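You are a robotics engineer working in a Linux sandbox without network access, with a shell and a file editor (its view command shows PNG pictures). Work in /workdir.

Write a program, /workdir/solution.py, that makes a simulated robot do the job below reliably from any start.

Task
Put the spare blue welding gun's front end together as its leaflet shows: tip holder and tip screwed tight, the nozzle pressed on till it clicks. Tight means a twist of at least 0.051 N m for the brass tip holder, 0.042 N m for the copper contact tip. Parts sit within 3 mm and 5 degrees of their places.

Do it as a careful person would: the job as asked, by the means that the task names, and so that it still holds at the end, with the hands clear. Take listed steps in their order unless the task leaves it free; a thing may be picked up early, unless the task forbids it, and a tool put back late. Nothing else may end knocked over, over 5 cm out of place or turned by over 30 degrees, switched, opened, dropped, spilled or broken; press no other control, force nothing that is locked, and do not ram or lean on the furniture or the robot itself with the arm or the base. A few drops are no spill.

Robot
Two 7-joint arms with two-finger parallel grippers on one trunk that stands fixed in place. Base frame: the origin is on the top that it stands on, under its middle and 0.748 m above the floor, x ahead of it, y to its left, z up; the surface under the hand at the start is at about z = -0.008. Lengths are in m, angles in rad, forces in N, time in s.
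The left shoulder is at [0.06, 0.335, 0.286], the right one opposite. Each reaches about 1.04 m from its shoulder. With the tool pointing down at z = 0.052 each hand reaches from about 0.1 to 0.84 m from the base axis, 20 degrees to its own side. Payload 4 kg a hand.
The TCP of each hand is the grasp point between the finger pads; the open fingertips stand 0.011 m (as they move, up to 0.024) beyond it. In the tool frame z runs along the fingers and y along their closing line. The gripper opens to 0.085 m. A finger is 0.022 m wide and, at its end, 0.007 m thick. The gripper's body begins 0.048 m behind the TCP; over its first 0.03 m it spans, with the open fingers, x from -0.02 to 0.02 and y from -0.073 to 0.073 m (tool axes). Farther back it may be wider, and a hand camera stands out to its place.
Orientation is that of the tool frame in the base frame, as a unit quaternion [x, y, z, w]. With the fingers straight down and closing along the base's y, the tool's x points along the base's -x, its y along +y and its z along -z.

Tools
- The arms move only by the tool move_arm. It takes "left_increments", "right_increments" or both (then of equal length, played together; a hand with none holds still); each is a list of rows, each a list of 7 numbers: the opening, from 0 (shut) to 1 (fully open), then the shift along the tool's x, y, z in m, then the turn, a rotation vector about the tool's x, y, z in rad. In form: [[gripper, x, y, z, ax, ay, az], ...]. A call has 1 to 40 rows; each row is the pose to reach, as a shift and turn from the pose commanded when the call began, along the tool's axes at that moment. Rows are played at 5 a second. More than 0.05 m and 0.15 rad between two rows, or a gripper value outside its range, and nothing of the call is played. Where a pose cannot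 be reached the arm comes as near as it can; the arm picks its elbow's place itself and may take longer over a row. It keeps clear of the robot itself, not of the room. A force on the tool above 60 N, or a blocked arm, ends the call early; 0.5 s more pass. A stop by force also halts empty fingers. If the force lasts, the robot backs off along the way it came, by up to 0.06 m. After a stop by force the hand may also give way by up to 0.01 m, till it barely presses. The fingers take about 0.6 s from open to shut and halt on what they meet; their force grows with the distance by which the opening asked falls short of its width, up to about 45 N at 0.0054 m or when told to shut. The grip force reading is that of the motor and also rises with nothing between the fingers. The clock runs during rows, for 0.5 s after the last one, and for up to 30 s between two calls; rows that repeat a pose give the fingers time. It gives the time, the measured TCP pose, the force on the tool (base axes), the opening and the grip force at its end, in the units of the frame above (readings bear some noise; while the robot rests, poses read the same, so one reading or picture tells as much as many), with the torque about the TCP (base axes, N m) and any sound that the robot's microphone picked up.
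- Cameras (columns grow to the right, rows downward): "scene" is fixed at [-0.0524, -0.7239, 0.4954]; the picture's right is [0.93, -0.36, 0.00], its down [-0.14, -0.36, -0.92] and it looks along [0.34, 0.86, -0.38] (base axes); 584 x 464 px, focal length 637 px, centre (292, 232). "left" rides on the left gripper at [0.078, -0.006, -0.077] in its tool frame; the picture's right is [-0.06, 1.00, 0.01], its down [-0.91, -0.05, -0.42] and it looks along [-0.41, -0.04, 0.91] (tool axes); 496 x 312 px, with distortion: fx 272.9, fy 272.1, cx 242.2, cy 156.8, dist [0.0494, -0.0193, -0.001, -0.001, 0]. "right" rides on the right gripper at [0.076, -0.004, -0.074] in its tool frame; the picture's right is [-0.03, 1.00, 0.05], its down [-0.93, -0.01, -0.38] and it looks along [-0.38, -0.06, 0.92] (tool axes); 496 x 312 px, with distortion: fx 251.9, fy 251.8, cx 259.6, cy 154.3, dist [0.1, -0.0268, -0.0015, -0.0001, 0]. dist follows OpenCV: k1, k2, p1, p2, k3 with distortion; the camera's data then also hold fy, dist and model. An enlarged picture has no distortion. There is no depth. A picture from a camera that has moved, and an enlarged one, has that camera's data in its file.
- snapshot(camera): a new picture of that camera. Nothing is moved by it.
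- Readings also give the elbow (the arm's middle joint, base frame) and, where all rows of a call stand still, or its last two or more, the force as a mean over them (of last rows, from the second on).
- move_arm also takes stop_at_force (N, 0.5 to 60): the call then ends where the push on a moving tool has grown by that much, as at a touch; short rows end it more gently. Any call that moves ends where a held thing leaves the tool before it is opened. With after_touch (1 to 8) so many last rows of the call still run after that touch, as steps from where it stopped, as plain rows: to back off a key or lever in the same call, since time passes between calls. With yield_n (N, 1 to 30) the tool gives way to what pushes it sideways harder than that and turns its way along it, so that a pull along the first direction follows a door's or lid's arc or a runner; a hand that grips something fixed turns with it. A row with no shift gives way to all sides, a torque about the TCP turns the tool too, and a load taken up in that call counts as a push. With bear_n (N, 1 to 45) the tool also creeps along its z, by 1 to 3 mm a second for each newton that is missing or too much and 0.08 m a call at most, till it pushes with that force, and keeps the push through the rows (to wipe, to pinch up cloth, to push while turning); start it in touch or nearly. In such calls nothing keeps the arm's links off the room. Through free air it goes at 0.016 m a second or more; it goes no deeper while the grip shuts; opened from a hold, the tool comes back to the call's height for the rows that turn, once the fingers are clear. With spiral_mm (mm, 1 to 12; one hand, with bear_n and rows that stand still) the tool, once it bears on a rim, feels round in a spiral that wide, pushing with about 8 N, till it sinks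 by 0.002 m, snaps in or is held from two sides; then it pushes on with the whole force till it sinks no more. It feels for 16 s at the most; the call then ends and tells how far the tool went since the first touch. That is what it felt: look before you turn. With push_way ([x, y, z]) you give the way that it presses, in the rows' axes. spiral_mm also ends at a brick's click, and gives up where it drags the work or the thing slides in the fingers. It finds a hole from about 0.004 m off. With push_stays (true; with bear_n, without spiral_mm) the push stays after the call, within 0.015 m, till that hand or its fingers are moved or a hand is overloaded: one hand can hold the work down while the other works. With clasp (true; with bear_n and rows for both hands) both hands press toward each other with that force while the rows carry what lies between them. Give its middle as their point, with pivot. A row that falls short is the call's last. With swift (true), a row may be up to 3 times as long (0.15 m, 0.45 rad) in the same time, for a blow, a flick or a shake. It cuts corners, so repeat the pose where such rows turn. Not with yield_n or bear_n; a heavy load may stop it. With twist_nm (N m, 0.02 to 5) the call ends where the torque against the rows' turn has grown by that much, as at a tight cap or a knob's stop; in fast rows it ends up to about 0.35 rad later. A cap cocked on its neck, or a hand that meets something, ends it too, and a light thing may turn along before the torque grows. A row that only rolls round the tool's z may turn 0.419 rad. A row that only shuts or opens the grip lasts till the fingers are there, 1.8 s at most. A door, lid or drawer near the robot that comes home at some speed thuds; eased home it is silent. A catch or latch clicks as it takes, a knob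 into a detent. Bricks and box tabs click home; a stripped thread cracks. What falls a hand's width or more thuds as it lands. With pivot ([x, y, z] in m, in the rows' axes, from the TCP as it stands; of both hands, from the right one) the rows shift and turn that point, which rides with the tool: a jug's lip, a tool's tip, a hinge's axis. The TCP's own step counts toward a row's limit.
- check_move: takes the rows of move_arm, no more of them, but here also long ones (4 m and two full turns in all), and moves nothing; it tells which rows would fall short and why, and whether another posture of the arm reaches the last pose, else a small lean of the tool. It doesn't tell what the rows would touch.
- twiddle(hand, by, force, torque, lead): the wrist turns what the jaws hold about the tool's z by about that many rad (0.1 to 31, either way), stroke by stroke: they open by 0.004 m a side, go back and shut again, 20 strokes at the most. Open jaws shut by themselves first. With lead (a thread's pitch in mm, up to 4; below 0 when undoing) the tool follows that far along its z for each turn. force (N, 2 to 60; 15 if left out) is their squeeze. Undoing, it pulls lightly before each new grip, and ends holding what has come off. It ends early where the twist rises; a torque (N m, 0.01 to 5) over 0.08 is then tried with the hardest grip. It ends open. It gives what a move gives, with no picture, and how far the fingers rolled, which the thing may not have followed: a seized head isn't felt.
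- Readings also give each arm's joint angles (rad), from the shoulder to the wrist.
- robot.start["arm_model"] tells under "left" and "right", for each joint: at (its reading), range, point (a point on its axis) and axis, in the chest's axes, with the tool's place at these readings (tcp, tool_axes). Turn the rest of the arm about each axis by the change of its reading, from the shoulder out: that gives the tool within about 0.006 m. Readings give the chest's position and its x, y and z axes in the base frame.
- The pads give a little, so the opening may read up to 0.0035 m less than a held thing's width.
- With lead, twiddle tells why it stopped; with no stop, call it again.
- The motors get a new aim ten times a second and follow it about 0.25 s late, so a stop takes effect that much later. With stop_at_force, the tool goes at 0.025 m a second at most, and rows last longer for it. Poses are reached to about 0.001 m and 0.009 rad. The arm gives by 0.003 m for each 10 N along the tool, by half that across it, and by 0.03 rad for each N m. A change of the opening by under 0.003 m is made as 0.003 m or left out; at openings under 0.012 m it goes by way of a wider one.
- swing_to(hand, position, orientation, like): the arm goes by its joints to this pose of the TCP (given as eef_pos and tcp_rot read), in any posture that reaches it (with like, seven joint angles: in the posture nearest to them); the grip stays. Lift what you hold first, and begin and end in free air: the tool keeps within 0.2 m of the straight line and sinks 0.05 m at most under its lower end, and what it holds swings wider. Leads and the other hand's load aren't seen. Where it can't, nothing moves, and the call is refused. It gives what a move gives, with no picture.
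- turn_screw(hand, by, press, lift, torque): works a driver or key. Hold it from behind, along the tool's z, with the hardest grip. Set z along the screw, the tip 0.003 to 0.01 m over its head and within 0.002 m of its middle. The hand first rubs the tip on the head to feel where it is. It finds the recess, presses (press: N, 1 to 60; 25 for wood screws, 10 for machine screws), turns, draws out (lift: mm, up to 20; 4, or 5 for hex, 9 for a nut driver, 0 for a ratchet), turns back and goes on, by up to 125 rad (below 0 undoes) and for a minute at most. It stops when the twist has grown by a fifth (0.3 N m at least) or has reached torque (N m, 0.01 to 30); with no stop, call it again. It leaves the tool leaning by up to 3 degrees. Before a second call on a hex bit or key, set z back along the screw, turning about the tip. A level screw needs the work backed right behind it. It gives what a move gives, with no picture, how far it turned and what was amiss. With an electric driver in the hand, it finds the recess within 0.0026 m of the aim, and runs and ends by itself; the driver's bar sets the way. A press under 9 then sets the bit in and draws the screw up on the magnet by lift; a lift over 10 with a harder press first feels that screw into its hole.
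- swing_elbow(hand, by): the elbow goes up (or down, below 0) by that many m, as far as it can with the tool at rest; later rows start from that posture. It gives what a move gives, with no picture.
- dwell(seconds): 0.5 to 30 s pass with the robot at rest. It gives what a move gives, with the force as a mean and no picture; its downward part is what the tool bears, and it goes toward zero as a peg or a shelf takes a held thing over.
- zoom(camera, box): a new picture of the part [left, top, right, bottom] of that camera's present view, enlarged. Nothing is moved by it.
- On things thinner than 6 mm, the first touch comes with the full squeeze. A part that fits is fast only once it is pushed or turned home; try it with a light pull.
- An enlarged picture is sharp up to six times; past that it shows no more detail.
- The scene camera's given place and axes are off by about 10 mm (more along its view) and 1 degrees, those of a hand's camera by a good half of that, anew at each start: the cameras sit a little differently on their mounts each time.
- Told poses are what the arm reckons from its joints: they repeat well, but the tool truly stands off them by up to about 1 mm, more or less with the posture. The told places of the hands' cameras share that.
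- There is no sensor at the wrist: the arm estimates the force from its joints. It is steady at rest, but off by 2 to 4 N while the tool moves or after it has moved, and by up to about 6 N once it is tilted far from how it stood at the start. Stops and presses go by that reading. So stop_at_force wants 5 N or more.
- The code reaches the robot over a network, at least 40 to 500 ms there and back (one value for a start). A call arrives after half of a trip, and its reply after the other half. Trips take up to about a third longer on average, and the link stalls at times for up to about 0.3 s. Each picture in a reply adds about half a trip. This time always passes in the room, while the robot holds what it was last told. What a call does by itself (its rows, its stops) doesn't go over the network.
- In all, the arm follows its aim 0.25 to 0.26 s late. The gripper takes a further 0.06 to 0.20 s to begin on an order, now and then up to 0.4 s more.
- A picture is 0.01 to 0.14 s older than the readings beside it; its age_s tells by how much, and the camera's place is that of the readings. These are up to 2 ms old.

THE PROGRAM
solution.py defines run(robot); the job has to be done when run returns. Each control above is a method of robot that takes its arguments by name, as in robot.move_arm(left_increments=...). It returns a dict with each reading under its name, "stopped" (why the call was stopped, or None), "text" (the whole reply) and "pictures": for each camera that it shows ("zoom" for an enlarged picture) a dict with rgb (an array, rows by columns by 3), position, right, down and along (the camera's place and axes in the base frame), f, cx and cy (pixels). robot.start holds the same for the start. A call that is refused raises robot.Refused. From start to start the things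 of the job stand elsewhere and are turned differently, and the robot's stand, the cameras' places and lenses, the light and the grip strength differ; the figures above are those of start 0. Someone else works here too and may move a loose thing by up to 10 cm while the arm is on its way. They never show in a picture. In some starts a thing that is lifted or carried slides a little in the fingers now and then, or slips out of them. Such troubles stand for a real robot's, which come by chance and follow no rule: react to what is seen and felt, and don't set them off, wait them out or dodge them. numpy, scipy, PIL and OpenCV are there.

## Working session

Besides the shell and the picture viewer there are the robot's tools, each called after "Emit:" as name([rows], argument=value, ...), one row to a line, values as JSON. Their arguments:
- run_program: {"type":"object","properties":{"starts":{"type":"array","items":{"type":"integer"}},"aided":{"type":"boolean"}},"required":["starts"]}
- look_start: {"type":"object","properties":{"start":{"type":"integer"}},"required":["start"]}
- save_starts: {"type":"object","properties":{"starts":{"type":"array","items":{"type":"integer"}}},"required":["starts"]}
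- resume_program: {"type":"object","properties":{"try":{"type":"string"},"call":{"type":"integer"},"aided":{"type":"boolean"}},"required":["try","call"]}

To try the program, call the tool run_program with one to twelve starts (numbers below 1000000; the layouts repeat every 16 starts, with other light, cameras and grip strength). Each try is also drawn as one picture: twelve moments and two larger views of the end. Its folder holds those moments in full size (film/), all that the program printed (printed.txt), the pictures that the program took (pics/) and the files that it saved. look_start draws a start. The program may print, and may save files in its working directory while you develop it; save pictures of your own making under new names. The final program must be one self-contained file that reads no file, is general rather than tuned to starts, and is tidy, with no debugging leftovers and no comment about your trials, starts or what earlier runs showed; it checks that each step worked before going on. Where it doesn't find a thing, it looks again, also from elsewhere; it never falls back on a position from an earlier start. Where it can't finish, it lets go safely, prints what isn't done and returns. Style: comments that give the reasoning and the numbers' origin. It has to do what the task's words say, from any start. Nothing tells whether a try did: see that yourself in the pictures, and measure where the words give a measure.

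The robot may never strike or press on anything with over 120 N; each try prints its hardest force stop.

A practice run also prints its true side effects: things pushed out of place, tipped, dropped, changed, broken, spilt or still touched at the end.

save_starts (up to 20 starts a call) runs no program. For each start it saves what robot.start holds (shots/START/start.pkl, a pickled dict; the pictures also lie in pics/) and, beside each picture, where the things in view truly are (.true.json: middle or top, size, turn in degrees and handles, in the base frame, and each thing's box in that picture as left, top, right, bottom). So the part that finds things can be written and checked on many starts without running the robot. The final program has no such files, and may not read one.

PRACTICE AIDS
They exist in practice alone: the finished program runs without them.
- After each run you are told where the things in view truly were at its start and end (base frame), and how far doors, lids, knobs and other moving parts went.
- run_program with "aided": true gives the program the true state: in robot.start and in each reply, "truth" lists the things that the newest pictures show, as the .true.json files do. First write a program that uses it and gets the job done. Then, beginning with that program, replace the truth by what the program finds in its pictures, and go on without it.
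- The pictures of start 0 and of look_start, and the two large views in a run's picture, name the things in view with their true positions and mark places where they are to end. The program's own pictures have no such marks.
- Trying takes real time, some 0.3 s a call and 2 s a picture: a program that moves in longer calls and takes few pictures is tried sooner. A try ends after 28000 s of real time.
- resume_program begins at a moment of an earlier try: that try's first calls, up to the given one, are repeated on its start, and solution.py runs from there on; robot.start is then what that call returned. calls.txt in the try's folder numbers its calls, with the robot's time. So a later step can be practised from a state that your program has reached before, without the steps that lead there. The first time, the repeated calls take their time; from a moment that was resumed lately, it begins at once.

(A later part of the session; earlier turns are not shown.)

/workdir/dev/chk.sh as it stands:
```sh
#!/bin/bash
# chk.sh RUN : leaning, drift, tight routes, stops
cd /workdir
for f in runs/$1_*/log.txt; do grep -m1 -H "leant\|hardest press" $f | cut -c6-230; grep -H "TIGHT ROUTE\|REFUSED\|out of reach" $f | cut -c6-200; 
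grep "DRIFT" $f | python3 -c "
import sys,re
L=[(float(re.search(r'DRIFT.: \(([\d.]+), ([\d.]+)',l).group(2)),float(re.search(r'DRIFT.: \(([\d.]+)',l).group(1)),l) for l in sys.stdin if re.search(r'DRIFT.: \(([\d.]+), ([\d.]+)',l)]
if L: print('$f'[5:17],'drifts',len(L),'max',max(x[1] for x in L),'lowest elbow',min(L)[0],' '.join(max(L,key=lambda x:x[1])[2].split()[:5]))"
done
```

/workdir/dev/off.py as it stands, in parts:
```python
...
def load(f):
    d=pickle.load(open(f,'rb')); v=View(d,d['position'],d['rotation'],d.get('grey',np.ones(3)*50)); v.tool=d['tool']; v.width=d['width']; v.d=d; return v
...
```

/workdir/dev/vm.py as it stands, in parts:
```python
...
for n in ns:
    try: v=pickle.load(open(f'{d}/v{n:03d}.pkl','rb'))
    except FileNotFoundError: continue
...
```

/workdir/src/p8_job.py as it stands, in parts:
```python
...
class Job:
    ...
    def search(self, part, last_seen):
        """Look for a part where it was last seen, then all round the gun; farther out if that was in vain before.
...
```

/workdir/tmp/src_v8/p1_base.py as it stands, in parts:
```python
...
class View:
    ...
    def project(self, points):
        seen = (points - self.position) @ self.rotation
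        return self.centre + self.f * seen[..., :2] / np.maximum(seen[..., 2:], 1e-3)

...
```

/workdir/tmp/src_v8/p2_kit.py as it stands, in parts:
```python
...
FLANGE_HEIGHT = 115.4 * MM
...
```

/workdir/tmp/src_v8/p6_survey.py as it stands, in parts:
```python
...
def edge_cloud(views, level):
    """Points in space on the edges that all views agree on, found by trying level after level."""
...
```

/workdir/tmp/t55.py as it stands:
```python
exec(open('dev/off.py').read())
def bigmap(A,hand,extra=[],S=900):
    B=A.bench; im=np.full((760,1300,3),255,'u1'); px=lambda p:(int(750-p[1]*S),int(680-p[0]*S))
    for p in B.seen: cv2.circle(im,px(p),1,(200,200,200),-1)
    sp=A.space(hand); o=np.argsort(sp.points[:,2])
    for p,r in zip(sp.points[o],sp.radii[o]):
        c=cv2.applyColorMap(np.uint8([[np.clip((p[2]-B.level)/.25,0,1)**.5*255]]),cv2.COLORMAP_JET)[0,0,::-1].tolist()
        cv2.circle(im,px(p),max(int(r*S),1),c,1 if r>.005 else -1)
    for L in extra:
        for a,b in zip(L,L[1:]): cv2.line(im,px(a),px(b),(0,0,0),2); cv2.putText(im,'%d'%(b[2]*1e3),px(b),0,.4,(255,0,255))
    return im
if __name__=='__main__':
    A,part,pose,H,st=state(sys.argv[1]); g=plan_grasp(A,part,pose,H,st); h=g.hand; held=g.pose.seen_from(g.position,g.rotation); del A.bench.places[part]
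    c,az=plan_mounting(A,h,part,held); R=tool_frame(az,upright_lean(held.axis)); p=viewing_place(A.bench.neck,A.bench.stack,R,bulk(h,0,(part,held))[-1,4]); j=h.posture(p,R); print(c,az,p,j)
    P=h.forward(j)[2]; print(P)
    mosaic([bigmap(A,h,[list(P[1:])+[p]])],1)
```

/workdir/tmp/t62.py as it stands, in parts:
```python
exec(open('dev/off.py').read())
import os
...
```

```bash
cd /workdir; dev/chk.sh 041; grep "#" runs/041_start128/log.txt | cut -c1-220 | head -60
```

```text
041_start128/log.txt:  # TIGHT ROUTE -2.1287 0.297 0.6629 1 -2.1287
041_start128/log.txt:  # TIGHT ROUTE -0.1 0.214 1.0 -0.1 1
041_start128/log.txt:  # TIGHT ROUTE -0.1 0.214 1.0 -0.1 1
041_start128/log.txt:  # TIGHT ROUTE -0.1 0.214 1.0 -0.1 1
041_start128/log.txt:  # TIGHT ROUTE -0.1 0.214 1.0 -0.1 1
041_start128/log.txt:  # TIGHT ROUTE -0.1 0.214 1.0 -0.1 1
041_start128/log.txt:  # TIGHT ROUTE -0.1 0.214 1.0 -0.1 1
041_start128/log.txt:  # TIGHT ROUTE -0.1 0.214 1.0 -0.1 1
041_start128/log.txt:  # TIGHT ROUTE -0.1 0.214 1.0 -0.1 1
041_start128/log.txt:  # TIGHT ROUTE -0.1 0.214 1.0 -0.1 1
041_start128/log.txt:  # TIGHT ROUTE -0.1 0.214 1.0 -0.1 1
041_start128/log.txt:  # TIGHT ROUTE -0.1 0.214 1.0 -0.1 1
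041_start128/log.txt:  # TIGHT ROUTE -0.1 0.214 1.0 -0.1 1
041_start128/log.txt:  # TIGHT ROUTE -0.1 0.214 1.0 -0.1 1
041_start128/log.txt:  # TIGHT ROUTE -0.1 0.1964 1.0 -0.1 1
041_start128/log.txt:  # TIGHT ROUTE -0.1 0.1964 1.0 -0.1 1
041_start128/log.txt:  # TIGHT ROUTE -0.1 0.1964 1.0 -0.1 1
041_start128/log.txt:  # TIGHT ROUTE -0.1 0.1964 1.0 -0.1 1
041_start128/log.txt:  # TIGHT ROUTE -0.1 0.1964 1.0 -0.1 1
041_start128/log.txt:  # TIGHT ROUTE -0.1 0.1964 1.0 -0.1 1
041_start128/log.txt:  # TIGHT ROUTE -0.1 0.1964 1.0 -0.1 1
041_start128/log.txt:  # TIGHT ROUTE -0.1 0.1964 1.0 -0.1 1
041_start128/log.txt:  # TIGHT ROUTE -0.1 0.1964 1.0 -0.1 1
041_start128/log.txt:  # TIGHT ROUTE -0.1 0.1964 1.0 -0.1 1
041_start128/log.txt:  # TIGHT ROUTE -0.1 0.1964 1.0 -0.1 1
041_start128/log.txt:  # TIGHT ROUTE -0.1 0.1964 1.0 -0.1 1
041_start128/log.txt:  # TIGHT ROUTE -0.1 0.1964 1.0 -0.1 1
041_start128/log.txt:  # TIGHT ROUTE -0.1 0.1964 1.0 -0.1 1
041_start128/log.txt:  # TIGHT ROUTE -0.1 0.1964 1.0 -0.1 1
041_start128/log.txt:  # TIGHT ROUTE -0.1 0.1964 1.0 -0.1 1
041_start128/log.txt:  # TIGHT ROUTE -0.1 0.2003 1.0 -0.1 1
041_start128/log.txt:  # TIGHT ROUTE -0.1 0.1964 1.0 -0.1 1
041_start128/log.txt:  # TIGHT ROUTE -0.1 0.1964 1.0 -0.1 1
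041_start128/log.txt:  # TIGHT ROUTE -0.1 0.1964 1.0 -0.1 1
041_start128/log.txt:  # TIGHT ROUTE -0.1 0.1964 1.0 -0.1 1
041_start128/log.txt:  # TIGHT ROUTE -0.1 0.1964 1.0 -0.1 1
041_start128/log.txt:  # TIGHT ROUTE -0.1 0.1964 1.0 -0.1 1
041_start128/log.txt:  # TIGHT ROUTE -0.1 0.1964 1.0 -0.1 1
041_start128/log.txt:  # TIGHT ROUTE -0.1 0.1964 1.0 -0.1 1
041_start128/log.txt:  # TIGHT ROUTE -0.1 0.1964 1.0 -0.1 1
041_start128/log.txt:  # TIGHT ROUTE -0.1 0.1964 1.0 -0.1 1
041_start128/log.txt:  # TIGHT ROUTE -0.1 0.1964 1.0 -0.1 1
041_start128/log.txt:  # TIGHT ROUTE -0.1 0.1964 1.0 -0.1 1
041_start128/log.txt:  # TIGHT ROUTE -0.1 0.1964 1.0 -0.1 1
041_start128/log.txt:  # TIGHT ROUTE -0.1 0.1964 1.0 -0.1 1
041_start128/log.txt:  # TIGHT ROUTE -0.1 0.1964 1.0 -0.1 1
041_start128/log.txt:  # TIGHT ROUTE -0.1 0.1964 1.0 -0.1 1
041_start128/log.txt:  # TIGHT ROUTE -0.1 0.1964 1.0 -0.1 1
041_start128/log.txt:  # TIGHT ROUTE -0.1 0.1964 1.0 -0.1 1
041_start128/log.txt:  # TIGHT ROUTE -0.1 0.2004 1.0 -0.1 1
041_start128/log.txt:  # TIGHT ROUTE -0.1 0.1964 1.0 -0.1 1
041_start128/log.txt:  # TIGHT ROUTE -0.1 0.1964 1.0 -0.1 1
041_start128/log.txt:  # TIGHT ROUTE -0.1 0.1964 1.0 -0.1 1
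041_start128/log.txt:  # TIGHT ROUTE -0.1 0.1964 1.0 -0.1 1
041_start128/log.txt:  # TIGHT ROUTE -0.1 0.1964 1.0 -0.1 1
041_start128/log.txt:  # TIGHT ROUTE -0.1 0.1964 1.0 -0.1 1
041_start128/log.txt:  # TIGHT ROUTE -0.1 0.1964 1.0 -0.1 1
041_start128/log.txt:  # TIGHT ROUTE -0.1 0.1964 1.0 -0.1 1
041_start129 drifts 6 max 0.16 lowest elbow 0.561 1 3.1 swing l travel<find_gun
041_start130/log.txt:  # TIGHT ROUTE -2.1088 0.305 0.2319 1 -2.1088
041_start130/log.txt:  # TIGHT ROUTE -1.6256 0.2066 1.0 1 -1.6256
041_start130/log.txt:  # TIGHT ROUTE -1.6256 0.2066 1.0 -1.6256 1
041_start131 drifts 17 max 0.15 lowest elbow 0.438 281 577.4 twidd l screw<drive_home
041_start132 drifts 2 max 0.12 lowest elbow 0.654 382 785.3 twidd r screw<drive_home
041_start133/log.txt:  # TIGHT ROUTE -0.1091 0.421 -0.1091 1 1
041_start133/log.txt:  # TIGHT ROUTE -1.6595 0.42 -1.2487 1 -0.4182
041_start133/log.txt:  # TIGHT ROUTE -0.708 0.45 -0.708 0.2303 1
041_start133/log.txt:  # TIGHT ROUTE -0.3928 0.39 1.0 -0.3928 1
041_start133/log.txt:  # TIGHT ROUTE -0.5813 0.42 -0.585 1 1
041_start133/log.txt:  # TIGHT ROUTE -2.031 0.4349 -2.031 0.7884 1
041_start133/log.txt:  # TIGHT ROUTE -0.9461 0.4024 0.8001 1 -0.9461
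041_start133/log.txt:  # TIGHT ROUTE -0.1132 0.4374 -0.1132 1 1
041_start133/log.txt:  # TIGHT ROUTE -0.553 0.4452 -0.553 1 1
041_start133 drifts 9 max 0.13 lowest elbow 0.55 172 277.4 move_ r views_round<measure_part
041_start134/log.txt:  # TIGHT ROUTE -2.4661 0.45 -1.6489 -0.8172 1
041_start134/log.txt:  # TIGHT ROUTE -0.0251 0.45 1.0 1 -0.0251
041_start134/log.txt:  # TIGHT ROUTE -4.5392 0.45 -2.684 -1.8553 1
041_start135/log.txt:  # TIGHT ROUTE -0.1303 0.2772 1.0 1 -0.1303
041_start135 drifts 8 max 0.3 lowest elbow 0.573 514 925.4 twidd l screw<drive_home
041_start136/log.txt:  # TIGHT ROUTE -0.7968 0.4268 -0.7968 1 1
041_start136 drifts 2 max 0.21 lowest elbow 0.657 1 3.3 swing l travel<find_gun
041_start139/log.txt:  # TIGHT ROUTE -0.1 0.2037 1.0 -0.1 1
041_start139/log.txt:  # TIGHT ROUTE -1.486 0.1817 0.8243 -1.486 1
041_start139 drifts 9 max 0.3 lowest elbow 0.5529 355 768.6 twidd l screw<drive_home
041_start141/log.txt:  # TIGHT ROUTE -2.5396 0.3781 -9 1 -inf
041_start141 drifts 2 max 0.08 lowest elbow 0.6441 386 827.6 twidd r screw<drive_home
041_start99/log.txt:  # TIGHT ROUTE -9 0.4321 -9 1 1
041_start99/log.txt:  # TIGHT ROUTE -9 0.3984 -9 0.9841 -inf
041_start99/ drifts 14 max 0.15 lowest elbow 0.4481 334 698.7 twidd l screw<drive_home
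  # neck rough [0.28   0.0339 0.107 ] 0.3897 1.0
  # TIGHT ROUTE -2.1287 0.297 0.6629 1 -2.1287
  # neck [0.2784 0.0347 0.1032] 1.0055 0.7952
  # pegs 1.6416 [ 0.8 -0.8  0. ]
  # confirm heat shield 0 0.6189 1.0 0.6945 [ 0.3888 -0.0379  0.0135] [0. 0. 1.] gap [1.8 0.1 0.5] tilt 0
  # confirm insulator 0 0.7976 0.8492 0.7526 [ 0.2238 -0.0962 -0.0042] [0. 0. 1.] gap [-0.2 -1.2 -2.2] tilt 0
  # confirm tip holder 0 0.5616 0.9886 0.4389 [ 0.3033 -0.1211  0.0126] [-0.8409  0.5253 -0.13  ] gap [ 0.3 -1.1 -1.4] tilt 97
  # confirm contact tip 0 0.5623 0.9221 1.0 [ 0.3282 -0.1529  0.0132] [0. 0. 1.] gap [ 1.2 -0.9 -0.8] tilt 0
  # confirm nozzle 0 0.5451 0.9182 0.6099 [ 0.3725 -0.0986  0.0452] [0. 0. 1.] gap [ 0.5 -0.6 -0.8] tilt 0
  # confirm spring 0 0.4673 0.9678 0.4842 [ 0.1942 -0.0145 -0.0007] [0. 0. 1.] gap [ 1.2 -0.5  0.3] tilt 0
  # confirm diffuser 0 0.7233 1.0 0.6752 [ 0.4322 -0.125  -0.0001] [0. 0. 1.] gap [ 0.2  0.  -2.1] tilt 0
  # grasp heat shield left cost 0.6729 room 1.0 w 0.0271 0.0351 az 1.0472 lean -0.1396 mid [ 0.  0. 19.] True
  # plan 1 True 2.5596
  # measure heat shield 0.4481 [-0.4  0.   0. ] [0. 0. 1.] gap [1.4 0.1 0.5] tilt 0
  # pegs 0.0444 [0.8 0.  0. ]
  # fitted gap [1.9 0.6 1.7] tilt 0
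  # grasp heat shield left cost 0.673 room 1.0 w 0.0271 0.0351 az 1.05 lean -0.1396 mid [ 0.  0. 19.] True
  # plan 2 True 0.9067
  # neck 0.5235 0.5868 [ 1. -1.  2.] [ 1.257  -1.3462  2.3105]
  # hold heat shield [-2.1153 -0.      2.6155] 0.0009 toolgap [ 1.6  0.1 -2.4] tilt 0
  # slid toolgap [-0.5  0.1  0.2] tilt 0
  # hold heat shield [ 0.2978  0.     -0.1966] -0.0002 toolgap [-1.  -0.9  1.1] tilt 0
  # lowered heat shield short -0.6387 gap [-0.2  0.8 -0. ] tilt 0
  # on neck heat shield 0.2482 0.0511 excess 2.8 [0. 0. 1.] gap [ 0.8 -1.1  1.1] tilt 0
  # TIGHT ROUTE -0.1 0.214 1.0 -0.1 1
  # on neck heat shield 0.2776 0.0984 excess 2.2 [0. 0. 1.] gap [ 0.8 -1.1  0.5] tilt 0
  # TIGHT ROUTE -0.1 0.214 1.0 -0.1 1
  # on neck heat shield 0.2937 0.0636 excess 2.8 [0. 0. 1.] gap [ 0.8 -1.1  1.1] tilt 0
  # TIGHT ROUTE -0.1 0.214 1.0 -0.1 1
  # on neck heat shield 0.2609 0.0689 excess 2.8 [0. 0. 1.] gap [ 0.8 -1.1  1.1] tilt 0
  # TROUBLE heat shield it does not go home
  # TIGHT ROUTE -0.1 0.214 1.0 -0.1 1
  # on neck heat shield 0.2585 0.0518 excess 2.8 [0. 0. 1.] gap [ 0.8 -1.1  1.1] tilt 0
  # TIGHT ROUTE -0.1 0.214 1.0 -0.1 1
  # on neck heat shield 0.2709 0.0997 excess 2.2 [0. 0. 1.] gap [ 0.4 -1.1  0.5] tilt 0
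  # TIGHT ROUTE -0.1 0.214 1.0 -0.1 1
  # on neck heat shield 0.2456 0.0603 excess 2.8 [0. 0. 1.] gap [ 0.8 -1.1  1.1] tilt 0
  # TIGHT ROUTE -0.1 0.214 1.0 -0.1 1
  # on neck heat shield 0.2979 0.093 excess 2.2 [0. 0. 1.] gap [ 0.8 -0.7  0.5] tilt 0
  # TROUBLE heat shield it does not go home
  # TIGHT ROUTE -0.1 0.214 1.0 -0.1 1
  # on neck heat shield 0.2792 0.0635 excess 2.8 [0. 0. 1.] gap [ 0.8 -1.1  1.1] tilt 0
  # TIGHT ROUTE -0.1 0.214 1.0 -0.1 1
  # on neck heat shield 0.2756 0.0937 excess 2.2 [0. 0. 1.] gap [ 0.8 -0.7  0.5] tilt 0
  # TIGHT ROUTE -0.1 0.214 1.0 -0.1 1
  # on neck heat shield 0.2516 0.0581 excess 2.8 [0. 0. 1.] gap [ 1.2 -1.1  1.1] tilt 0
  # TIGHT ROUTE -0.1 0.214 1.0 -0.1 1
  # on neck heat shield 0.2602 0.0474 excess 2.8 [0. 0. 1.] gap [ 1.2 -1.1  1.1] tilt 0
  # TROUBLE heat shield it does not go home
  # TIGHT ROUTE -0.1 0.214 1.0 -0.1 1
  # on neck heat shield 0.2642 0.0538 excess 2.8 [0. 0. 1.] gap [ 0.8 -1.1  1.1] tilt 0
  # TIGHT ROUTE -0.1 0.214 1.0 -0.1 1
  # on neck heat shield 0.2713 0.113 excess 1.6 [0. 0. 1.] gap [ 0.8 -0.7 -0.1] tilt 0
  # grasp insulator left cost 0.5959 room 1.0 w 0.0191 0.0271 az 0.2618 lean 0.0 mid [ 0.  0. 19.] True
  # plan 3 True 1.1087
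  # measure insulator 0.545 [ 1.2 -0.4  3.3] [0. 0. 1.] gap [ 1.  -1.6  1.1] tilt 0
  # pegs 0.0005 [-7.6 -2.   0. ]
  # fitted gap [ 1.3 -1.4  1.7] tilt 0
  # grasp insulator left cost 0.6235 room 1.0 w 0.0191 0.0271 az 0.2014 lean 0.0 mid [ 2.  0. 19.] True
  # plan 4 True 0.7633
```

```bash
cd /workdir && grep "#" runs/041_start130/log.txt | cut -c1-220 | head -70; for s in 99 131 129 135 141 128 132 133 139 136 130 134; do echo $s $(grep -m2 "# neck" runs/041_start$s/log.txt | cut -c1-100); done
```

```text
  # neck rough [0.2782 0.0277 0.115 ] 0.3855 1.0
  # TIGHT ROUTE -2.1088 0.305 0.2319 1 -2.1088
  # neck [0.2814 0.0245 0.1235] 0.94 0.6917
  # confirm heat shield 0 0.4733 1.0 0.4578 [ 0.4148 -0.1632  0.0168] [0.     0.2474 0.9689] gap [-2.2 -0.2  9.8] tilt 0
  # confirm heat shield 0 0.2173 0.9022 0.2537 [0.3084 0.0207 0.0191] [0.9976 0.0699 0.    ] gap [-108.6  183.7   12.1] tilt 0
  # confirm heat shield 0 0.1086 0.8111 0.122 [0.256  0.0163 0.017 ] [ 0.3889 -0.05    0.9199] gap [-161.   179.3   10. ] tilt 0
  # confirm heat shield 0 0.2044 0.4872 0.3021 [ 0.2079 -0.181   0.0146] [-0.2431 -0.2907  0.9254] gap [-209.1  -18.     7.6] tilt 0
  # confirm insulator 0 0.7142 1.0 0.7025 [0.3362 0.0161 0.0135] [ 0.0494 -0.1481  0.9877] gap [-0.8 -0.9  7.5] tilt 0
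  # confirm tip holder 0 0.4379 0.8929 0.5084 [ 0.3149 -0.1233  0.0303] [0. 0. 1.] gap [-1.1 -0.3  2.3] tilt 0
  # confirm diffuser 0 0.5662 0.9928 0.639 [ 0.206  -0.1827  0.0195] [0.3922 0.2615 0.8819] gap [-3.  -0.7  9.5] tilt 0
  # confirm contact tip 0 0.5591 0.9548 1.0 [ 0.3175 -0.155   0.0237] [0. 0. 1.] gap [-1.5 -1.   1.7] tilt 0
  # confirm nozzle 0 0.2297 0.8425 0.2623 [ 0.3635 -0.1017  0.0518] [0. 0. 1.] gap [-0.5 -0.7 -2.2] tilt 0
  # confirm nozzle 0 0.1895 1.0 1.0 [ 0.3732 -0.0657  0.0183] [ 0.1045 -0.9945  0.    ] gap [  9.2  35.3 -35.7] tilt 0
  # confirm spring 0 0.5961 0.9119 0.687 [ 0.2088 -0.1816  0.0244] [0.3922 0.2615 0.8819] gap [-131.2    7.4   17.4] tilt 0
  # confirm spring 0 0.4281 0.9269 0.2912 [ 0.3392 -0.1867  0.0179] [0. 0. 1.] gap [-0.8  2.3 10.9] tilt 0
  # confirm heat shield 0 0.2015 0.997 0.4619 [ 0.0274 -0.0405  0.0304] [-0.5555  0.6805  0.4778] gap [-389.6  122.5   23.4] tilt 0
  # confirm heat shield 0 0.2617 0.9812 1.0 [ 0.111  -0.2873  0.0202] [ 0.9688  0.0174 -0.2472] gap [-306.  -124.3   13.2] tilt 0
  # confirm heat shield 0 0.2087 0.9975 0.477 [ 0.0283 -0.0401  0.031 ] [-0.5555  0.6805  0.4778] gap [-388.7  122.9   24. ] tilt 0
  # confirm heat shield 0 0.2045 0.996 0.0327 [ 0.0324 -0.2818  0.0192] [ 0.032   0.9205 -0.3894] gap [-384.6 -118.8   12.2] tilt 0
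  # confirm diffuser 0 0.6455 1.0 0.6689 [ 0.2067 -0.1834  0.0174] [0.05   0.2952 0.9541] gap [-2.3 -1.4  7.4] tilt 0
  # confirm heat shield 0 0.6003 1.0 0.454 [ 0.4144 -0.164   0.0131] [0.2886 0.2452 0.9255] gap [-2.6 -1.   6.1] tilt 0
  # confirm heat shield 0 0.2934 1.0 1.0 [ 0.4761 -0.2095  0.0226] [ 0.9878 -0.1193 -0.0998] gap [ 59.1 -46.5  15.6] tilt 0
  # confirm heat shield 0 0.2398 0.9833 1.0 [ 0.4746 -0.2238  0.02  ] [-0.9896  0.1439  0.    ] gap [ 57.6 -60.8  13. ] tilt 0
  # confirm heat shield 0 0.1394 0.922 0.3705 [ 0.4935 -0.0456  0.0228] [0.9665 0.2565 0.    ] gap [ 76.5 117.4  15.8] tilt 0
  # confirm insulator 0 0.6774 0.9327 0.7105 [0.3386 0.0159 0.0132] [0. 0. 1.] gap [ 1.6 -1.1  7.2] tilt 0
  # confirm diffuser 0 0.1694 1.0 1.0 [ 0.4986 -0.0685  0.0196] [0.0602 0.9982 0.    ] gap [289.6 113.5   9.6] tilt 0
  # confirm nozzle 0 0.3696 0.9876 0.3923 [ 0.3659 -0.1005  0.0613] [0. 0. 1.] gap [1.9 0.5 7.3] tilt 0
  # confirm tip holder 0 0.4624 0.8638 0.4966 [ 0.3149 -0.1229  0.0309] [0. 0. 1.] gap [-1.1  0.1  2.9] tilt 0
  # confirm contact tip 0 0.5056 0.9998 1.0 [ 0.3175 -0.155   0.0243] [0. 0. 1.] gap [-1.5 -1.   2.3] tilt 0
  # confirm spring 0 0.3629 0.9495 0.3089 [ 0.3388 -0.189   0.013 ] [0. 0. 1.] gap [-1.2 -0.   6. ] tilt 0
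  # confirm nozzle 0 0.3212 0.8984 0.4016 [ 0.3635 -0.1001  0.0632] [0. 0. 1.] gap [-0.5  0.9  9.2] tilt 0
  # confirm heat shield 0 0.4838 0.9997 0.4615 [ 0.4153 -0.1637  0.0142] [-0.0976  0.294   0.9508] gap [-1.7 -0.7  7.2] tilt 0
  # confirm heat shield 0 0.3003 0.9508 1.0 [ 0.4475 -0.2053  0.0209] [-0.9763  0.0866 -0.1985] gap [ 30.5 -42.3  13.9] tilt 0
  # confirm heat shield 0 0.232 0.9124 1.0 [0.3021 0.0154 0.0198] [-0.1045  0.9945  0.    ] gap [-114.9  178.4   12.8] tilt 0
  # confirm heat shield 0 0.1612 0.9948 1.0 [0.2873 0.0143 0.0192] [-0.1045  0.9945  0.    ] gap [-129.7  177.3   12.2] tilt 0
  # confirm insulator 0 0.6048 1.0 0.6078 [0.336  0.016  0.0123] [0. 0. 1.] gap [-1.  -1.   6.3] tilt 0
  # confirm diffuser 0 0.5039 0.8899 0.6316 [ 0.2053 -0.1841  0.0179] [0.3348 0.3431 0.8776] gap [-3.7 -2.1  7.9] tilt 0
  # confirm nozzle 0 0.2731 0.8795 0.2844 [ 0.363  -0.1008  0.0559] [0. 0. 1.] gap [-1.   0.2  1.9] tilt 0
  # confirm nozzle 0 0.2109 1.0 1.0 [ 0.3731 -0.0644  0.0183] [ 0.1045 -0.9945  0.    ] gap [  9.1  36.6 -35.7] tilt 0
  # confirm spring 0 0.5998 0.898 0.7064 [ 0.2083 -0.1816  0.0232] [0.3383 0.2907 0.895 ] gap [-131.7    7.4   16.2] tilt 0
  # confirm spring 0 0.3733 0.9558 0.332 [ 0.3389 -0.1891  0.0128] [0. 0. 1.] gap [-1.1 -0.1  5.8] tilt 0
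  # confirm spring 0 0.153 0.8107 0.3278 [ 0.3098 -0.0575  0.0133] [0. 0. 1.] gap [-30.2 131.5   6.3] tilt 0
  # confirm spring 0 0.2319 0.7025 0.4461 [ 0.4143 -0.1617  0.0136] [0. 0. 1.] gap [74.3 27.3  6.6] tilt 0
  # confirm heat shield 0 0.1967 0.954 0.1921 [ 0.031  -0.0386  0.0194] [-0.6155  0.7881  0.    ] gap [-386.   124.4   12.4] tilt 0
  # confirm heat shield 0 0.1646 0.9845 0.0441 [ 0.11   -0.2869  0.0203] [ 0.9848  0.0883 -0.1493] gap [-307.  -123.9   13.3] tilt 0
  # confirm heat shield 0 0.2864 0.9963 0.8292 [0.0046 0.0408 0.0425] [0.0353 0.9994 0.    ] gap [-412.4  203.8   35.5] tilt 0
  # confirm heat shield 0 0.274 0.4957 0.314 [ 0.2076 -0.1802  0.0142] [-0.4059 -0.0826  0.9102] gap [-209.4  -17.2    7.2] tilt 0
  # confirm diffuser 0 0.6104 1.0 0.6057 [ 0.2068 -0.1834  0.0183] [0.05   0.3425 0.9382] gap [-2.2 -1.4  8.3] tilt 0
  # confirm spring 0 0.5061 0.9095 0.4965 [ 0.2059 -0.1831  0.0195] [0.     0.3894 0.9211] gap [-134.1    5.9   12.5] tilt 0
  # confirm heat shield 0 0.5265 0.9402 0.558 [ 0.4171 -0.1617  0.0149] [0. 0. 1.] gap [0.1 1.3 7.9] tilt 0
  # confirm insulator 0 0.695 0.959 0.7141 [0.339  0.016  0.0139] [0. 0. 1.] gap [ 2.  -1.   7.9] tilt 0
  # confirm diffuser 0 0.3211 1.0 1.0 [ 0.4997 -0.0685  0.0281] [ 0.1529  0.9769 -0.1493] gap [290.7 113.5  18.1] tilt 0
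  # confirm nozzle 0 0.4073 0.9991 0.4359 [ 0.3676 -0.0995  0.065 ] [0. 0. 1.] gap [ 3.6  1.5 11. ] tilt 0
  # confirm spring 0 0.2681 0.9298 1.0 [ 0.4773 -0.2059  0.021 ] [ 0.9984 -0.0559  0.    ] gap [137.3 -16.9  14. ] tilt 0
  # confirm spring 0 0.2663 1.0 1.0 [0.4967 0.0611 0.0429] [-0.9972 -0.0749  0.    ] gap [156.7 250.1  35.9] tilt 0
  # confirm spring 0 0.1861 0.788 1.0 [ 0.5045 -0.0426  0.0396] [ 0.7264  0.6583 -0.1973] gap [164.5 146.4  32.6] tilt 0
  # confirm spring 0 0.2304 0.9997 1.0 [ 0.451  -0.1984  0.0225] [ 0.0706  0.9185 -0.389 ] gap [111.   -9.4  15.5] tilt 0
  # grasp heat shield left cost 2.6421 room 0.5661 w 0.0254 0.0334 az -1.0472 lean 0.0 mid [ 0.  0. 25.] True
  # plan 1 True 13.1
  # measure heat shield 0.2623 [ 0.  -2.4 -5.4] [0. 0. 1.] gap [ 0.1 -1.1  2.5] tilt 0
  # fitted gap [-0.4 -0.3  0.3] tilt 0
  # plan 2 False 15.3185
  # TROUBLE heat shield there is no room for the fingers round it
  # confirm tip holder 0 0.4924 0.831 0.4312 [ 0.3169 -0.1246  0.0346] [0. 0. 1.] gap [ 0.9 -1.6  6.6] tilt 0
  # confirm contact tip 0 0.6286 1.0 1.0 [ 0.3178 -0.1549  0.0255] [0. 0. 1.] gap [-1.2 -0.9  3.5] tilt 0
  # confirm insulator 0 0.6813 0.9595 0.7223 [0.3378 0.0138 0.0133] [0. 0. 1.] gap [ 0.8 -3.2  7.3] tilt 0
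  # confirm nozzle 0 0.2544 0.9318 0.278 [ 0.3624 -0.1008  0.0579] [0. 0. 1.] gap [-1.6  0.2  3.9] tilt 0
  # confirm heat shield 0 0.5886 1.0 0.584 [ 0.4156 -0.1633  0.0149] [ 0.098  -0.1979  0.9753] gap [-1.4 -0.3  7.9] tilt 0
  # confirm heat shield 0 0.2426 0.9249 1.0 [ 0.468  -0.2745  0.0192] [-0.3138  0.9495  0.    ] gap [  51.  -111.5   12.2] tilt 0
  # confirm heat shield 0 0.3372 0.9812 1.0 [ 0.4552 -0.1988  0.0199] [0.1539 0.9868 0.0498] gap [ 38.2 -35.8  12.9] tilt 0
99 # neck rough [ 0.2717 -0.1706 0.1133] 0.3755 1.07 # neck [ 0.2723 -0.1708 0.1153] 1.0547 0.6694
131 # neck rough [ 0.2717 -0.1706 0.1133] 0.3639 1.07 # neck [ 0.2717 -0.1704 0.1146] 1.0571 0.6555
129 # neck rough [0.2732 0.1558 0.111 ] 0.3779 1.0 # neck [0.2717 0.1577 0.1105] 1.0205 0.8201
135 # neck rough [0.2523 0.0466 0.1153] 0.3599 1.07 # neck [0.2526 0.0453 0.1159] 1.0501 0.6143
141 # neck rough [0.2645 0.1103 0.1213] 0.3885 1.07 # neck [0.2648 0.1102 0.1226] 1.065 0.6644
128 # neck rough [0.28 0.0339 0.107 ] 0.3897 1.0 # neck [0.2784 0.0347 0.1032] 1.0055 0.7952
132 # neck rough [0.2315 0.0582 0.111 ] 0.3862 1.0 # neck [0.2318 0.058 0.1123] 0.9828 0.602
133 # neck rough [0.2052 0.234 0.111 ] 0.3803 1.0 # neck [0.2036 0.2342 0.1092] 1.015 0.8068
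139 # neck rough [0.3024 0.0518 0.111 ] 0.3884 1.0 # neck [0.3035 0.0523 0.1097] 1.035 0.6756
136 # neck rough [0.3389 0.2506 0.1107] 0.3445 0.93 # neck [0.3382 0.2513 0.1093] 0.9688 0.7283
130 # neck rough [0.2782 0.0277 0.115 ] 0.3855 1.0 # neck [0.2814 0.0245 0.1235] 0.94 0.6917
134 # neck rough [0.2387 0.2934 0.105 ] 0.3667 1.0 # neck [0.2376 0.294 0.1059] 0.9842 0.7952
```

```bash
cd /workdir && for s in 99 131 129 135 141 128 132 133 139 136 130 134; do echo $s $(grep -c "zoom.*views_round<measure_gun" runs/041_start$s/log.txt) $(python3 - <<EOF
import re,itertools
L=[l for l in open('runs/041_start$s/log.txt') if not l.startswith('  #')]
out=[]
for k,g in itertools.groupby(L,key=lambda l:(re.search(r'views_round<(\w+)',l) or [0,None])[1]):
    if k: out.append(k.split('_')[-1][0]+k[0]+str(sum('zoom' in l for l in g)))
print(' '.join(out))
EOF
); done; sed -n 55,75p runs/041_start130/log.txt | cut -c1-170; cat tmp/t57.py
```

```text
99 3 gm3 pm3 nm3 nf3 pm3 nm0 nf3 pm2 nm3 nf3 pm3 nm3 nf3 pm3 nm3 nf3 nf3 pm3 pm3 nm3 nf3 pm3 nm3 nm3 nf3 nf3 pm3 nm3 nf3
131 3 gm3 pm3 nm3 nf3 pm3 nm3 nf3 pm3 nm3 nf3 pm3 nm3 nf3 nf3 pm3 nm3 nf3 pm3 nf3 pm3 nm3 nf3 nf3 pm3 nm3 nf3
129 3 gm3 pm3 nm3 nf3 pm3 nm3 nf3 pm3 nm3 nf3 pm3 nm3 nf3 nf3 pm3 nm3 nf3 pm3 nm3 nf3 nf3 pm3 nm3 nf3
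135 3 gm3 pm3 nm3 nf3 pm1 nm3 nf3 pm3 nm3 nf3 pm3 nm3 nf3 pm3 pm3 nm3 nf3 nf3 pm3 nm3 nf3 pm3 nm3 nf3 nf3 pm3 nm3 nm3 nf3
141 3 gm3 pm3 nm3 nf3 pm3 nm3 nf3 pm3 nm3 nf3 pm3 nm3 nf3 nf3 pm3 nm3 nf3 pm3 nm3 nf3 nf3 pm3 nm3 nf3
128 1 gm1 pm3 nm3 nf3 nf3 nf3 nf3 nf3 nf3 nf3 nf3 nf3 nf3 nf3 nf3 nf3 nf3 pm3 nm3 nf3 nf3 nf3 nf3 nf3 nf3 nf3 nf3 nf3 nf3 nf3 nf3 nf3 nf3 nf3 nf3 nf3 nf3 nf3 nf3 nf3 nf3 nf3 nf3 nf3 nf3 nf3 nf3 nf3 nf3 nf3 nf3 nf3 nf3 nf3 nf3 nf3 nf3 nf3 nf3 nf3 nf3 nf3 nf3
132 3 gm3 pm3 nm3 nf3 pm3 nm3 nf3 pm3 nm3 nf3 pm3 pm3 nm3 nf3 nf3 pm3 nm3 nf3 pm3 nm3 nf3 nf3 pm3 nm3 nf3
133 3 gm3 pm3 nm3 nf3 pm3 nm3 nf3 pm3 nm3 nf3 pm3 pm3 pm3 pm3 nm3 nf3 nf3 pm3 nm3 nf3 pm3 nm3 nf3 nf3 pm3 nm3 nf3
139 3 gm3 pm3 nm3 nf3 pm3 nm3 nf3 nf3 pm3 pm3 pm3 nm3 nm3 nf3 pm3 pm3 pm3 nm3 nf3 nf3 pm3 nm3 nf3 pm3 nm3 nf3 nf3 pm3 nm3 nf3 nf3
136 3 gm3 pm3 pm3 nm3 nf3 pm3 nm3 nf3 pm3 nm3 nf3 pm3 nm3 nf3 nf3 pm3 nm3 nf3 pm3 nm3 nf3 nf3 pm3 nm3 nf3
130 1 gm1 pm3 pm3 pm3 pm3 pm3 pm3 pm1 pm3 pm3 pm3 pm3 pm3 pm3 pm3
134 3 gm3 pm3 nm3 nf3 pm3 nm3 nf3 pm3 pm3 nm3 nf3 pm3 nm3 nf3 nf3 pm3 nm3 nf3 pm3 nm3 nf3 nf3 pm3 nm3 nf3
54 81.7 move_ r look_down<measure_gun  [334.4, -307.6, 459.4] F [1.6, -1.4, 0.0] w 85.2  
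55 zoom r look_down<measure_gun v19
56 83.2 move_ r look_down<measure_gun  [342.1, -247.9, 459.8] F [1.3, -3.1, -0.4] w 85.2  
57 zoom r look_down<measure_gun v20
58 86.5 swing r travel<withdraw  [372.4, -463.2, 445.3] F [1.9, -1.3, -0.1] w 85.2  
59 89.1 swing r travel<withdraw  [235.4, -673.2, 420.3] F [2.8, -2.1, 0.7] w 85.2  
60 90.1 move_ r travel<withdraw  [235.4, -673.1, 420.1] F [3.1, -2.0, 0.7] w 85.2  
61 91.5 move_ l travel<measure_gun  [235.1, 673.5, 420.1] F [-0.3, -0.5, 0.6] w 85.2  
  # TIGHT ROUTE -2.1088 0.305 0.2319 1 -2.1088
62 94.1 swing l travel<measure_gun  [417.1, 488.6, 381.1] F [-1.3, 0.6, -1.6] w 85.2  
63 96.5 swing l travel<measure_gun  [438.0, 227.3, 342.6] F [-1.2, 0.6, 0.6] w 85.2  
64 99.0 swing l travel<measure_gun  [286.7, 15.7, 304.8] F [-1.2, 1.5, 0.3] w 85.2  
65 100.6 move_ l travel<measure_gun  [287.0, 15.5, 214.7] F [-1.1, -1.0, 1.2] w 85.2  
66 101.8 move_ l views_round<measure_gun  [287.0, 15.4, 215.0] F [-1.1, -0.9, 1.4] w 85.2  
67 zoom l views_round<measure_gun v21
  # neck [0.2814 0.0245 0.1235] 0.94 0.6917
68 107.7 swing l travel<look_down  [362.2, -24.2, 359.8] F [-1.2, 1.8, -0.6] w 85.2  
69 108.6 move_ l travel<look_down  [362.2, -24.0, 359.8] F [-0.8, 1.6, -0.6] w 85.2  
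70 109.8 move_ l look_down<scan  [362.2, -24.0, 359.7] F [-0.9, 1.7, -0.6] w 85.2  
71 zoom l look_down<scan v22
72 111.5 move_ l look_down<scan  [259.2, -10.1, 359.5] F [-1.0, -0.7, 0.9] w 85.2  
import sys
src=open('tmp/t55.py').read(); exec(src[:src.index("if __name__")])
ims=[]
for f in sys.argv[1:]:
    A,part,pose,H,st=state(f); im=bigmap(A,H[0]); ims.append(im if len(sys.argv)<3 else cv2.resize(im,None,fx=.7,fy=.7,interpolation=cv2.INTER_AREA))
mosaic(ims,2 if len(ims)>1 else 1)
```

```bash
cd /workdir && cat dev/off.py | head -80; cat > tmp/t70.py <<'EOF'
import sys
exec(open('dev/off.py').read())
for d,neck in (('runs/041_start128',[0.28,0.0339,0.107]),('runs/041_start130',[0.2782,0.0277,0.115])):
    neck=np.array(neck); level=neck[2]-FLANGE_HEIGHT
    for k in range(5,21,4):
        views=[load(f'{d}/v{n:03d}.pkl') for n in (k+3,k+2,k+1,k)]
        p=edge_cloud(views,level)
        t=p[(p[:,2]>level+0.13)&(p[:,2]<level+.36)&(np.linalg.norm((p-neck)[:,:2],axis=1)<0.2)]
        print(d[-3:],k,len(p),views[0].position.round(3)); 
        for q in t: print('    ',((q-neck)*1e3).round(),views[0].project(q).round())
EOF
python3 tmp/t70.py
```

```text
import glob,pickle,time,sys
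for f in sorted(glob.glob('/workdir/src/p*.py')): exec(compile(open(f).read(),f,'exec'))
np.set_printoptions(suppress=True,linewidth=170,precision=4)
VERB=[False]
def note(*a):
    if VERB[0]: print('  #',*[round(float(x),4) if isinstance(x,(float,np.floating)) else x for x in a])
def load(f):
    d=pickle.load(open(f,'rb')); v=View(d,d['position'],d['rotation'],d.get('grey',np.ones(3)*50)); v.tool=d['tool']; v.width=d['width']; v.d=d; return v
def overlay(view,P=None,sc=2,gamma=0.7,col=(0,255,255),im=None):
    if im is None: im=cv2.resize((255*(view.rgb/255.)**gamma).astype('u1'),None,fx=sc,fy=sc,interpolation=cv2.INTER_CUBIC)
    if P is not None:
        for (u,v),c in zip((view.project(P)+.5)*sc,np.broadcast_to(col,(len(P),3))):
            if 0<=u<im.shape[1] and 0<=v<im.shape[0]: im[int(v),int(u)]=c
    return im
def mosaic(ims,cols,name='tmp/a.png'):
    h=max(i.shape[0] for i in ims);w=max(i.shape[1] for i in ims)
    M=np.zeros((h*-(-len(ims)//cols),w*cols,3),'u1')
    for k,i in enumerate(ims): M[k//cols*h:k//cols*h+i.shape[0],k%cols*w:k%cols*w+i.shape[1]]=i
    cv2.imwrite(name,M[...,::-1])
def views_of(run):
    A=[load(f) for f in sorted(glob.glob(f'/workdir/runs/{run}/v*.pkl'))]
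    if run.startswith('019'):
        import os
        cache=f'/workdir/runs/{run}/mounts.pkl'
        if not os.path.exists(cache):
            M={}
            for h in('left','right'):
                C=[v for v in A if v.d['who']=='calibrate' and v.d['hand']==h]; M[h]=fit_mount({v:v.width for v in C},C[0].d['told'])[0]
            pickle.dump(M,open(cache,'wb'))
        M=pickle.load(open(cache,'rb'))
        for v in A:
            e,a=v.d['mount']; Rt=v.d['rotation']@a.T; pt=v.d['position']-Rt@e; e,a=v.d['mount']=M[v.d['hand']]; v.position,v.rotation=pt+Rt@e,Rt@a
    return A
KS={0:.988,1:1.022,2:.99,3:1.06,4:.986,5:1.012,6:.982,7:1.048,8:.971,9:.972,10:.928,11:1.037,12:1.075,13:1.075,14:.98,15:1.045}
LV={0:-8,1:-7.4,2:0,3:-7.4,4:-2.2,5:-8.6,6:-8,7:-5.4,8:-3,9:-4.4,10:-5,11:-9.3,12:0,13:-3,14:-5.3,15:-1}
def truth_gap(*a): return ''
class Fake:
    start=pickle.load(open('/workdir/shots/0/start.pkl','rb')); Refused=Exception
def state(f):
    d=pickle.load(open(f,'rb')); A=Arms(Fake); B=A.bench=Bench(Pose(d['neck'],UP),d['scale'],d['neck']+d['back']); parts=list(B.loose)
    B.places={parts[k]:Pose(*v) for k,v in d['places'].items()}; B.board=d['board'] and Slab(*d['board']); B.plate=Slab(*d['plate']); B.clutter=d['clutter']; B.seen=d['seen']*[1,1,0]; B.stack=Solid(*d['stack'],1.0)
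    H={h.name:h for h in A.hands}
    for n,m in d['mounts'].items(): H[n].mount=m
    return A,parts[d['part']],Pose(*d['pose']),[H[n] for n in d['hands']],d['settled']
def scale_of(run): return pickle.load(open(f'/workdir/runs/{run}/g01.pkl','rb'))['scale']
import re
def tiles_of(run):
    A=views_of(run); ns=[int(m) for m in re.findall(r'look_down<scan v(\d+)',open(f'/workdir/runs/{run}/log.txt').read())]
    return [[A[n-1] for n in ns[i:i+4]][::-1] for i in range(0,len(ns),4)]
def confirms(run):
    n=None
    for l in open(f'/workdir/runs/{run}/log.txt'):
        m=re.search(r'confirm<scan v(\d+)',l)
        if m: n=int(m.group(1))
        if '# confirm' in l:
            name=re.search(r'confirm ([a-z ]+) ',l).group(1); a=[np.array(x.split(),float) for x in re.findall(r'\[([^\]]*)\]',l)]
            nums=[float(x) for x in l.split(name)[1].split('[')[0].split()]
            yield name,n,nums,a[0],unit(a[1]),(np.linalg.norm(a[2]) if len(a)>2 else -1)
def hold_gap(*a): return ''
128 5 23 [ 0.427 -0.258  0.453]
     [-126. -123.   16.] [162. 271.]
     [-114. -128.   28.] [161. 270.]
     [-105. -132.   39.] [160. 270.]
128 9 718 [0.36  0.12  0.438]
     [ 1.  2. 47.] [360. 181.]
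     [ 3.  1. 48.] [363. 179.]
128 13 2474 [0.434 0.275 0.556]
     [-3. -5. 46.] [407. 168.]
     [ 1.  4. 50.] [403. 167.]
     [ 3. -1. 46.] [405. 165.]
128 17 3276 [ 0.491 -0.251  0.528]
     [-2. -6. 49.] [103. 207.]
     [-7. -2. 20.] [110. 201.]
     [ 2.  5. 37.] [100. 202.]
     [ 1.  3. 43.] [ 99. 204.]
130 5 7 [ 0.445 -0.25   0.474]
130 9 736 [0.321 0.137 0.435]
     [ 3.  2. 50.] [381. 167.]
     [ 1.  4. 37.] [370. 166.]
     [ 2.  2. 50.] [380. 168.]
130 13 3126 [0.507 0.317 0.535]
     [-6.  2. 27.] [387. 187.]
     [ 4. -1. 43.] [395. 187.]
     [-3. -1. 50.] [396. 192.]
     [-0.  4. 37.] [390. 187.]
     [ 4. -1. 34.] [392. 184.]
     [ 4. -1. 37.] [393. 185.]
130 17 3122 [ 0.41  -0.248  0.567]
     [-8.  2. 33.] [ 95. 168.]
     [-9.  6. 33.] [ 93. 168.]
     [-4. -6. 33.] [ 99. 166.]
```

```bash
cd /workdir && for d in runs/041_start* runs/035_start*; do echo ${d:5} $(grep "# on neck" $d/log.txt | head -12 | sed -E 's/.*on neck ([a-z])[a-z]* ?([a-z]?)[a-z]* .*excess ([-0-9.]+) .*/\1\2:\3/' | tr '\n' ' ') "| wide" $(( $(grep -c "zoom.*look_down<measure_gun" $d/log.txt) / 4 )); done; grep "#" runs/041_start133/log.txt | sed -n '/grasp tip holder/,/lowered tip holder/p' | grep -v "confirm\|plan" | cut -c1-200
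```

```text
041_start128 hs:2.8 hs:2.2 hs:2.8 hs:2.8 hs:2.8 hs:2.2 hs:2.8 hs:2.2 hs:2.8 hs:2.2 hs:2.8 hs:2.8 | wide 2
041_start129 hs:0.0 i:1.0 s:-0.8 th:4.6 th:-1.6 d:-0.6 ct:4.0 ct:-0.6 n:1.2 | wide 3
041_start130 | wide 2
041_start131 hs:0.6 i:0.4 s:-0.4 th:5.0 th:-0.4 d:-0.0 ct:-2.6364 ct:4.6 ct:-0.6 n:1.0 | wide 3
041_start132 hs:0.2 i:0.8 s:0.4 th:4.6 th:0.6 d:0.4 ct:4.6 ct:1.2 n:1.4 | wide 2
041_start133 hs:-0.2 i:0.2 s:-0.2 th:4.6 th:-0.4 d:0.0 ct:4.4 ct:0.0 n:0.4 | wide 4
041_start134 hs:0.4 i:0.4 s:0.8 th:4.0 th:-0.6 d:-0.4 ct:3.6 ct:0.0 n:-0.2 | wide 4
041_start135 hs:0.4 i:0.4 s:-5.3574 s:-0.6 th:4.6 th:-0.6 d:0.0 ct:4.0 ct:-0.0 n:0.0 | wide 2
041_start136 hs:0.0 i:-0.2 s:-1.2 th:4.0 th:-0.4 d:0.0 ct:4.0 ct:0.0 n:0.0 | wide 4
041_start139 hs:0.6 i:2.0 i:1.2 s:1.0 th:7.0 th:1.6 d:1.2 ct:5.8 ct:1.6 n:15.4 n:1.6 | wide 3
041_start141 hs:0.2 i:-0.2 s:-0.2 th:4.4 th:-0.6 d:-0.2 ct:3.4 ct:-0.0 n:0.2 | wide 3
041_start99 hs:0.0 i:3.4632 i:-0.8 s:-0.6 th:5.0 th:-0.4 d:-0.4 ct:4.6 ct:-0.0 n:-0.2 | wide 3
035_start100 hs:-0.4 i:-0.2 s:-0.6 th:4.6 th:-0.4 d:-0.4 ct:3.4 ct:0.0 n:-0.2 | wide 2
035_start101 hs:-1.6 i:-1.4 s:-1.6 th:3.2 th:-1.8 d:-0.4 ct:3.8 ct:-0.6 n:-0.0 | wide 3
035_start104 hs:-1.0 i:0.8 s:0.0 th:4.0 th:-0.4 d:-0.6 ct:3.6 ct:-0.0 n:0.4 | wide 4
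035_start107 hs:0.6 i:-0.2 s:0.6 th:5.0 th:-0.4 d:-0.6 ct:4.6 ct:-0.6 n:-0.2 | wide 4
035_start115 hs:1.4 i:0.6 s:0.6 th:6.0 th:-0.4 d:-0.0 ct:4.6 ct:0.2 n:0.4 | wide 3
035_start99 hs:0.0 i:1.4 s:0.4 th:5.6 th:-0.0 d:-0.534 | wide 3
  # grasp tip holder right cost 4.3564 room 0.8904 w 0.0193 0.0273 az -1.0222 lean 0.0 mid [ 6.3281  0.     20.6164] False
  # measure tip holder 0.5183 [-3.  -2.4  0.6] [ 0.5381 -0.8328 -0.13  ] gap [-0.2 -0.4  1.5] tilt 97
  # pegs 1.0341 [ 0.4 -0.4  0. ]
  # fitted gap [-0.3 -0.5  1.1] tilt 97
  # grasp tip holder right cost 4.5286 room 0.7154 w 0.0193 0.0273 az -1.0026 lean 0.0 mid [ 6.342 -0.    20.506] False
  # TROUBLE tip holder the fingers did not close on it
  # pegs 1.6367 [0.8 0.8 0. ]
  # pegs 1.5499 [0.8 0.8 0. ]
  # TIGHT ROUTE -1.6595 0.42 -1.2487 1 -0.4182
  # TIGHT ROUTE -0.708 0.45 -0.708 0.2303 1
  # TIGHT ROUTE -0.3928 0.39 1.0 -0.3928 1
  # TIGHT ROUTE -0.5813 0.42 -0.585 1 1
  # TROUBLE tip holder it is nowhere to be seen
  # pegs 1.4867 [0. 0. 0.]
  # grasp tip holder left cost 4.9346 room 0.5969 w 0.0193 0.0273 az 1.3266 lean 0.3142 mid [-10.2242  -0.      17.7277] False
  # measure tip holder 0.5695 [0.4 0.6 0.9] [-0.2397 -0.9621 -0.13  ] gap [0.8 0.3 1.9] tilt 97
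  # pegs 0.4514 [0.4 0.  0. ]
  # fitted gap [0.8 0.2 1.7] tilt 97
  # grasp tip holder left cost 4.8538 room 0.5795 w 0.0193 0.0273 az 1.3308 lean 0.3142 mid [-8.1837  0.     17.5198] False
  # grasp tip holder right cost 3.3215 room 0.9886 w 0.013 0.0273 az 1.4584 lean -0.1396 mid [-3.7761  0.     20.0164] False
  # grasp tip holder right cost 3.3895 room 1.0 w 0.013 0.0273 az 0.673 lean 0.0 mid [-7.7612  0.     18.7691] False
  # grasp tip holder right cost 3.3283 room 0.9919 w 0.013 0.0273 az -0.1124 lean -0.1396 mid [-3.7761  0.     20.0164] False
  # grasp tip holder left cost 3.5036 room 0.9919 w 0.013 0.0273 az -3.0125 lean -0.1396 mid [-3.7761 -0.     20.0164] False
  # grasp tip holder left cost 3.5337 room 0.9919 w 0.013 0.0273 az 2.4002 lean 0.1396 mid [ 3.7761  0.     20.0164] False
  # grasp tip holder left cost 2.5778 room 0.5938 w 0.013 0.0339 az -1.0032 lean 0.4887 mid [ 3.6104 -0.4558 23.5948] True
  # TIGHT ROUTE -2.031 0.4349 -2.031 0.7884 1
  # grasp tip holder left cost 2.5778 room 0.5938 w 0.013 0.0339 az -1.0032 lean 0.4887 mid [ 3.6104 -0.4558 23.5948] True
  # measure tip holder 0.612 [0.  0.6 0.3] [-0.7313  0.6696 -0.13  ] gap [-1.   0.6  1.6] tilt 97
  # fitted gap [-1.1  0.4  0.8] tilt 97
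  # grasp tip holder left cost 2.1837 room 1.0 w 0.013 0.0273 az -0.743 lean 0.3142 mid [ 3.7413  0.     22.3507] True
  # measure tip holder 0.5793 [ 0.4 -0.4  0.9] [-0.7302  0.6708 -0.13  ] gap [-0.7  0.   1.7] tilt 97
  # fitted gap [-0.9  0.1  1.3] tilt 97
  # grasp tip holder left cost 1.772 room 1.0 w 0.013 0.0273 az -0.7399 lean 0.3142 mid [ 3.7405 -0.     22.3546] True
  # TIGHT ROUTE -0.9461 0.4024 0.8001 1 -0.9461
  # neck 0.2782 0.2489 [ 1.6  2.6 -1. ] [ 1.5227  2.4124 -1.4884]
  # hold tip holder [-0.1169 -0.      0.1702] 0.003 toolgap [-0.1  0.1 -0.5] tilt 1
  # hold tip holder [-0.0545 -0.      0.4929] 0.0102 toolgap [-0.2  0.1 -1.2] tilt 1
  # lowered tip holder short 0.3001 gap [0.8 1.1 0.6] tilt 0
```

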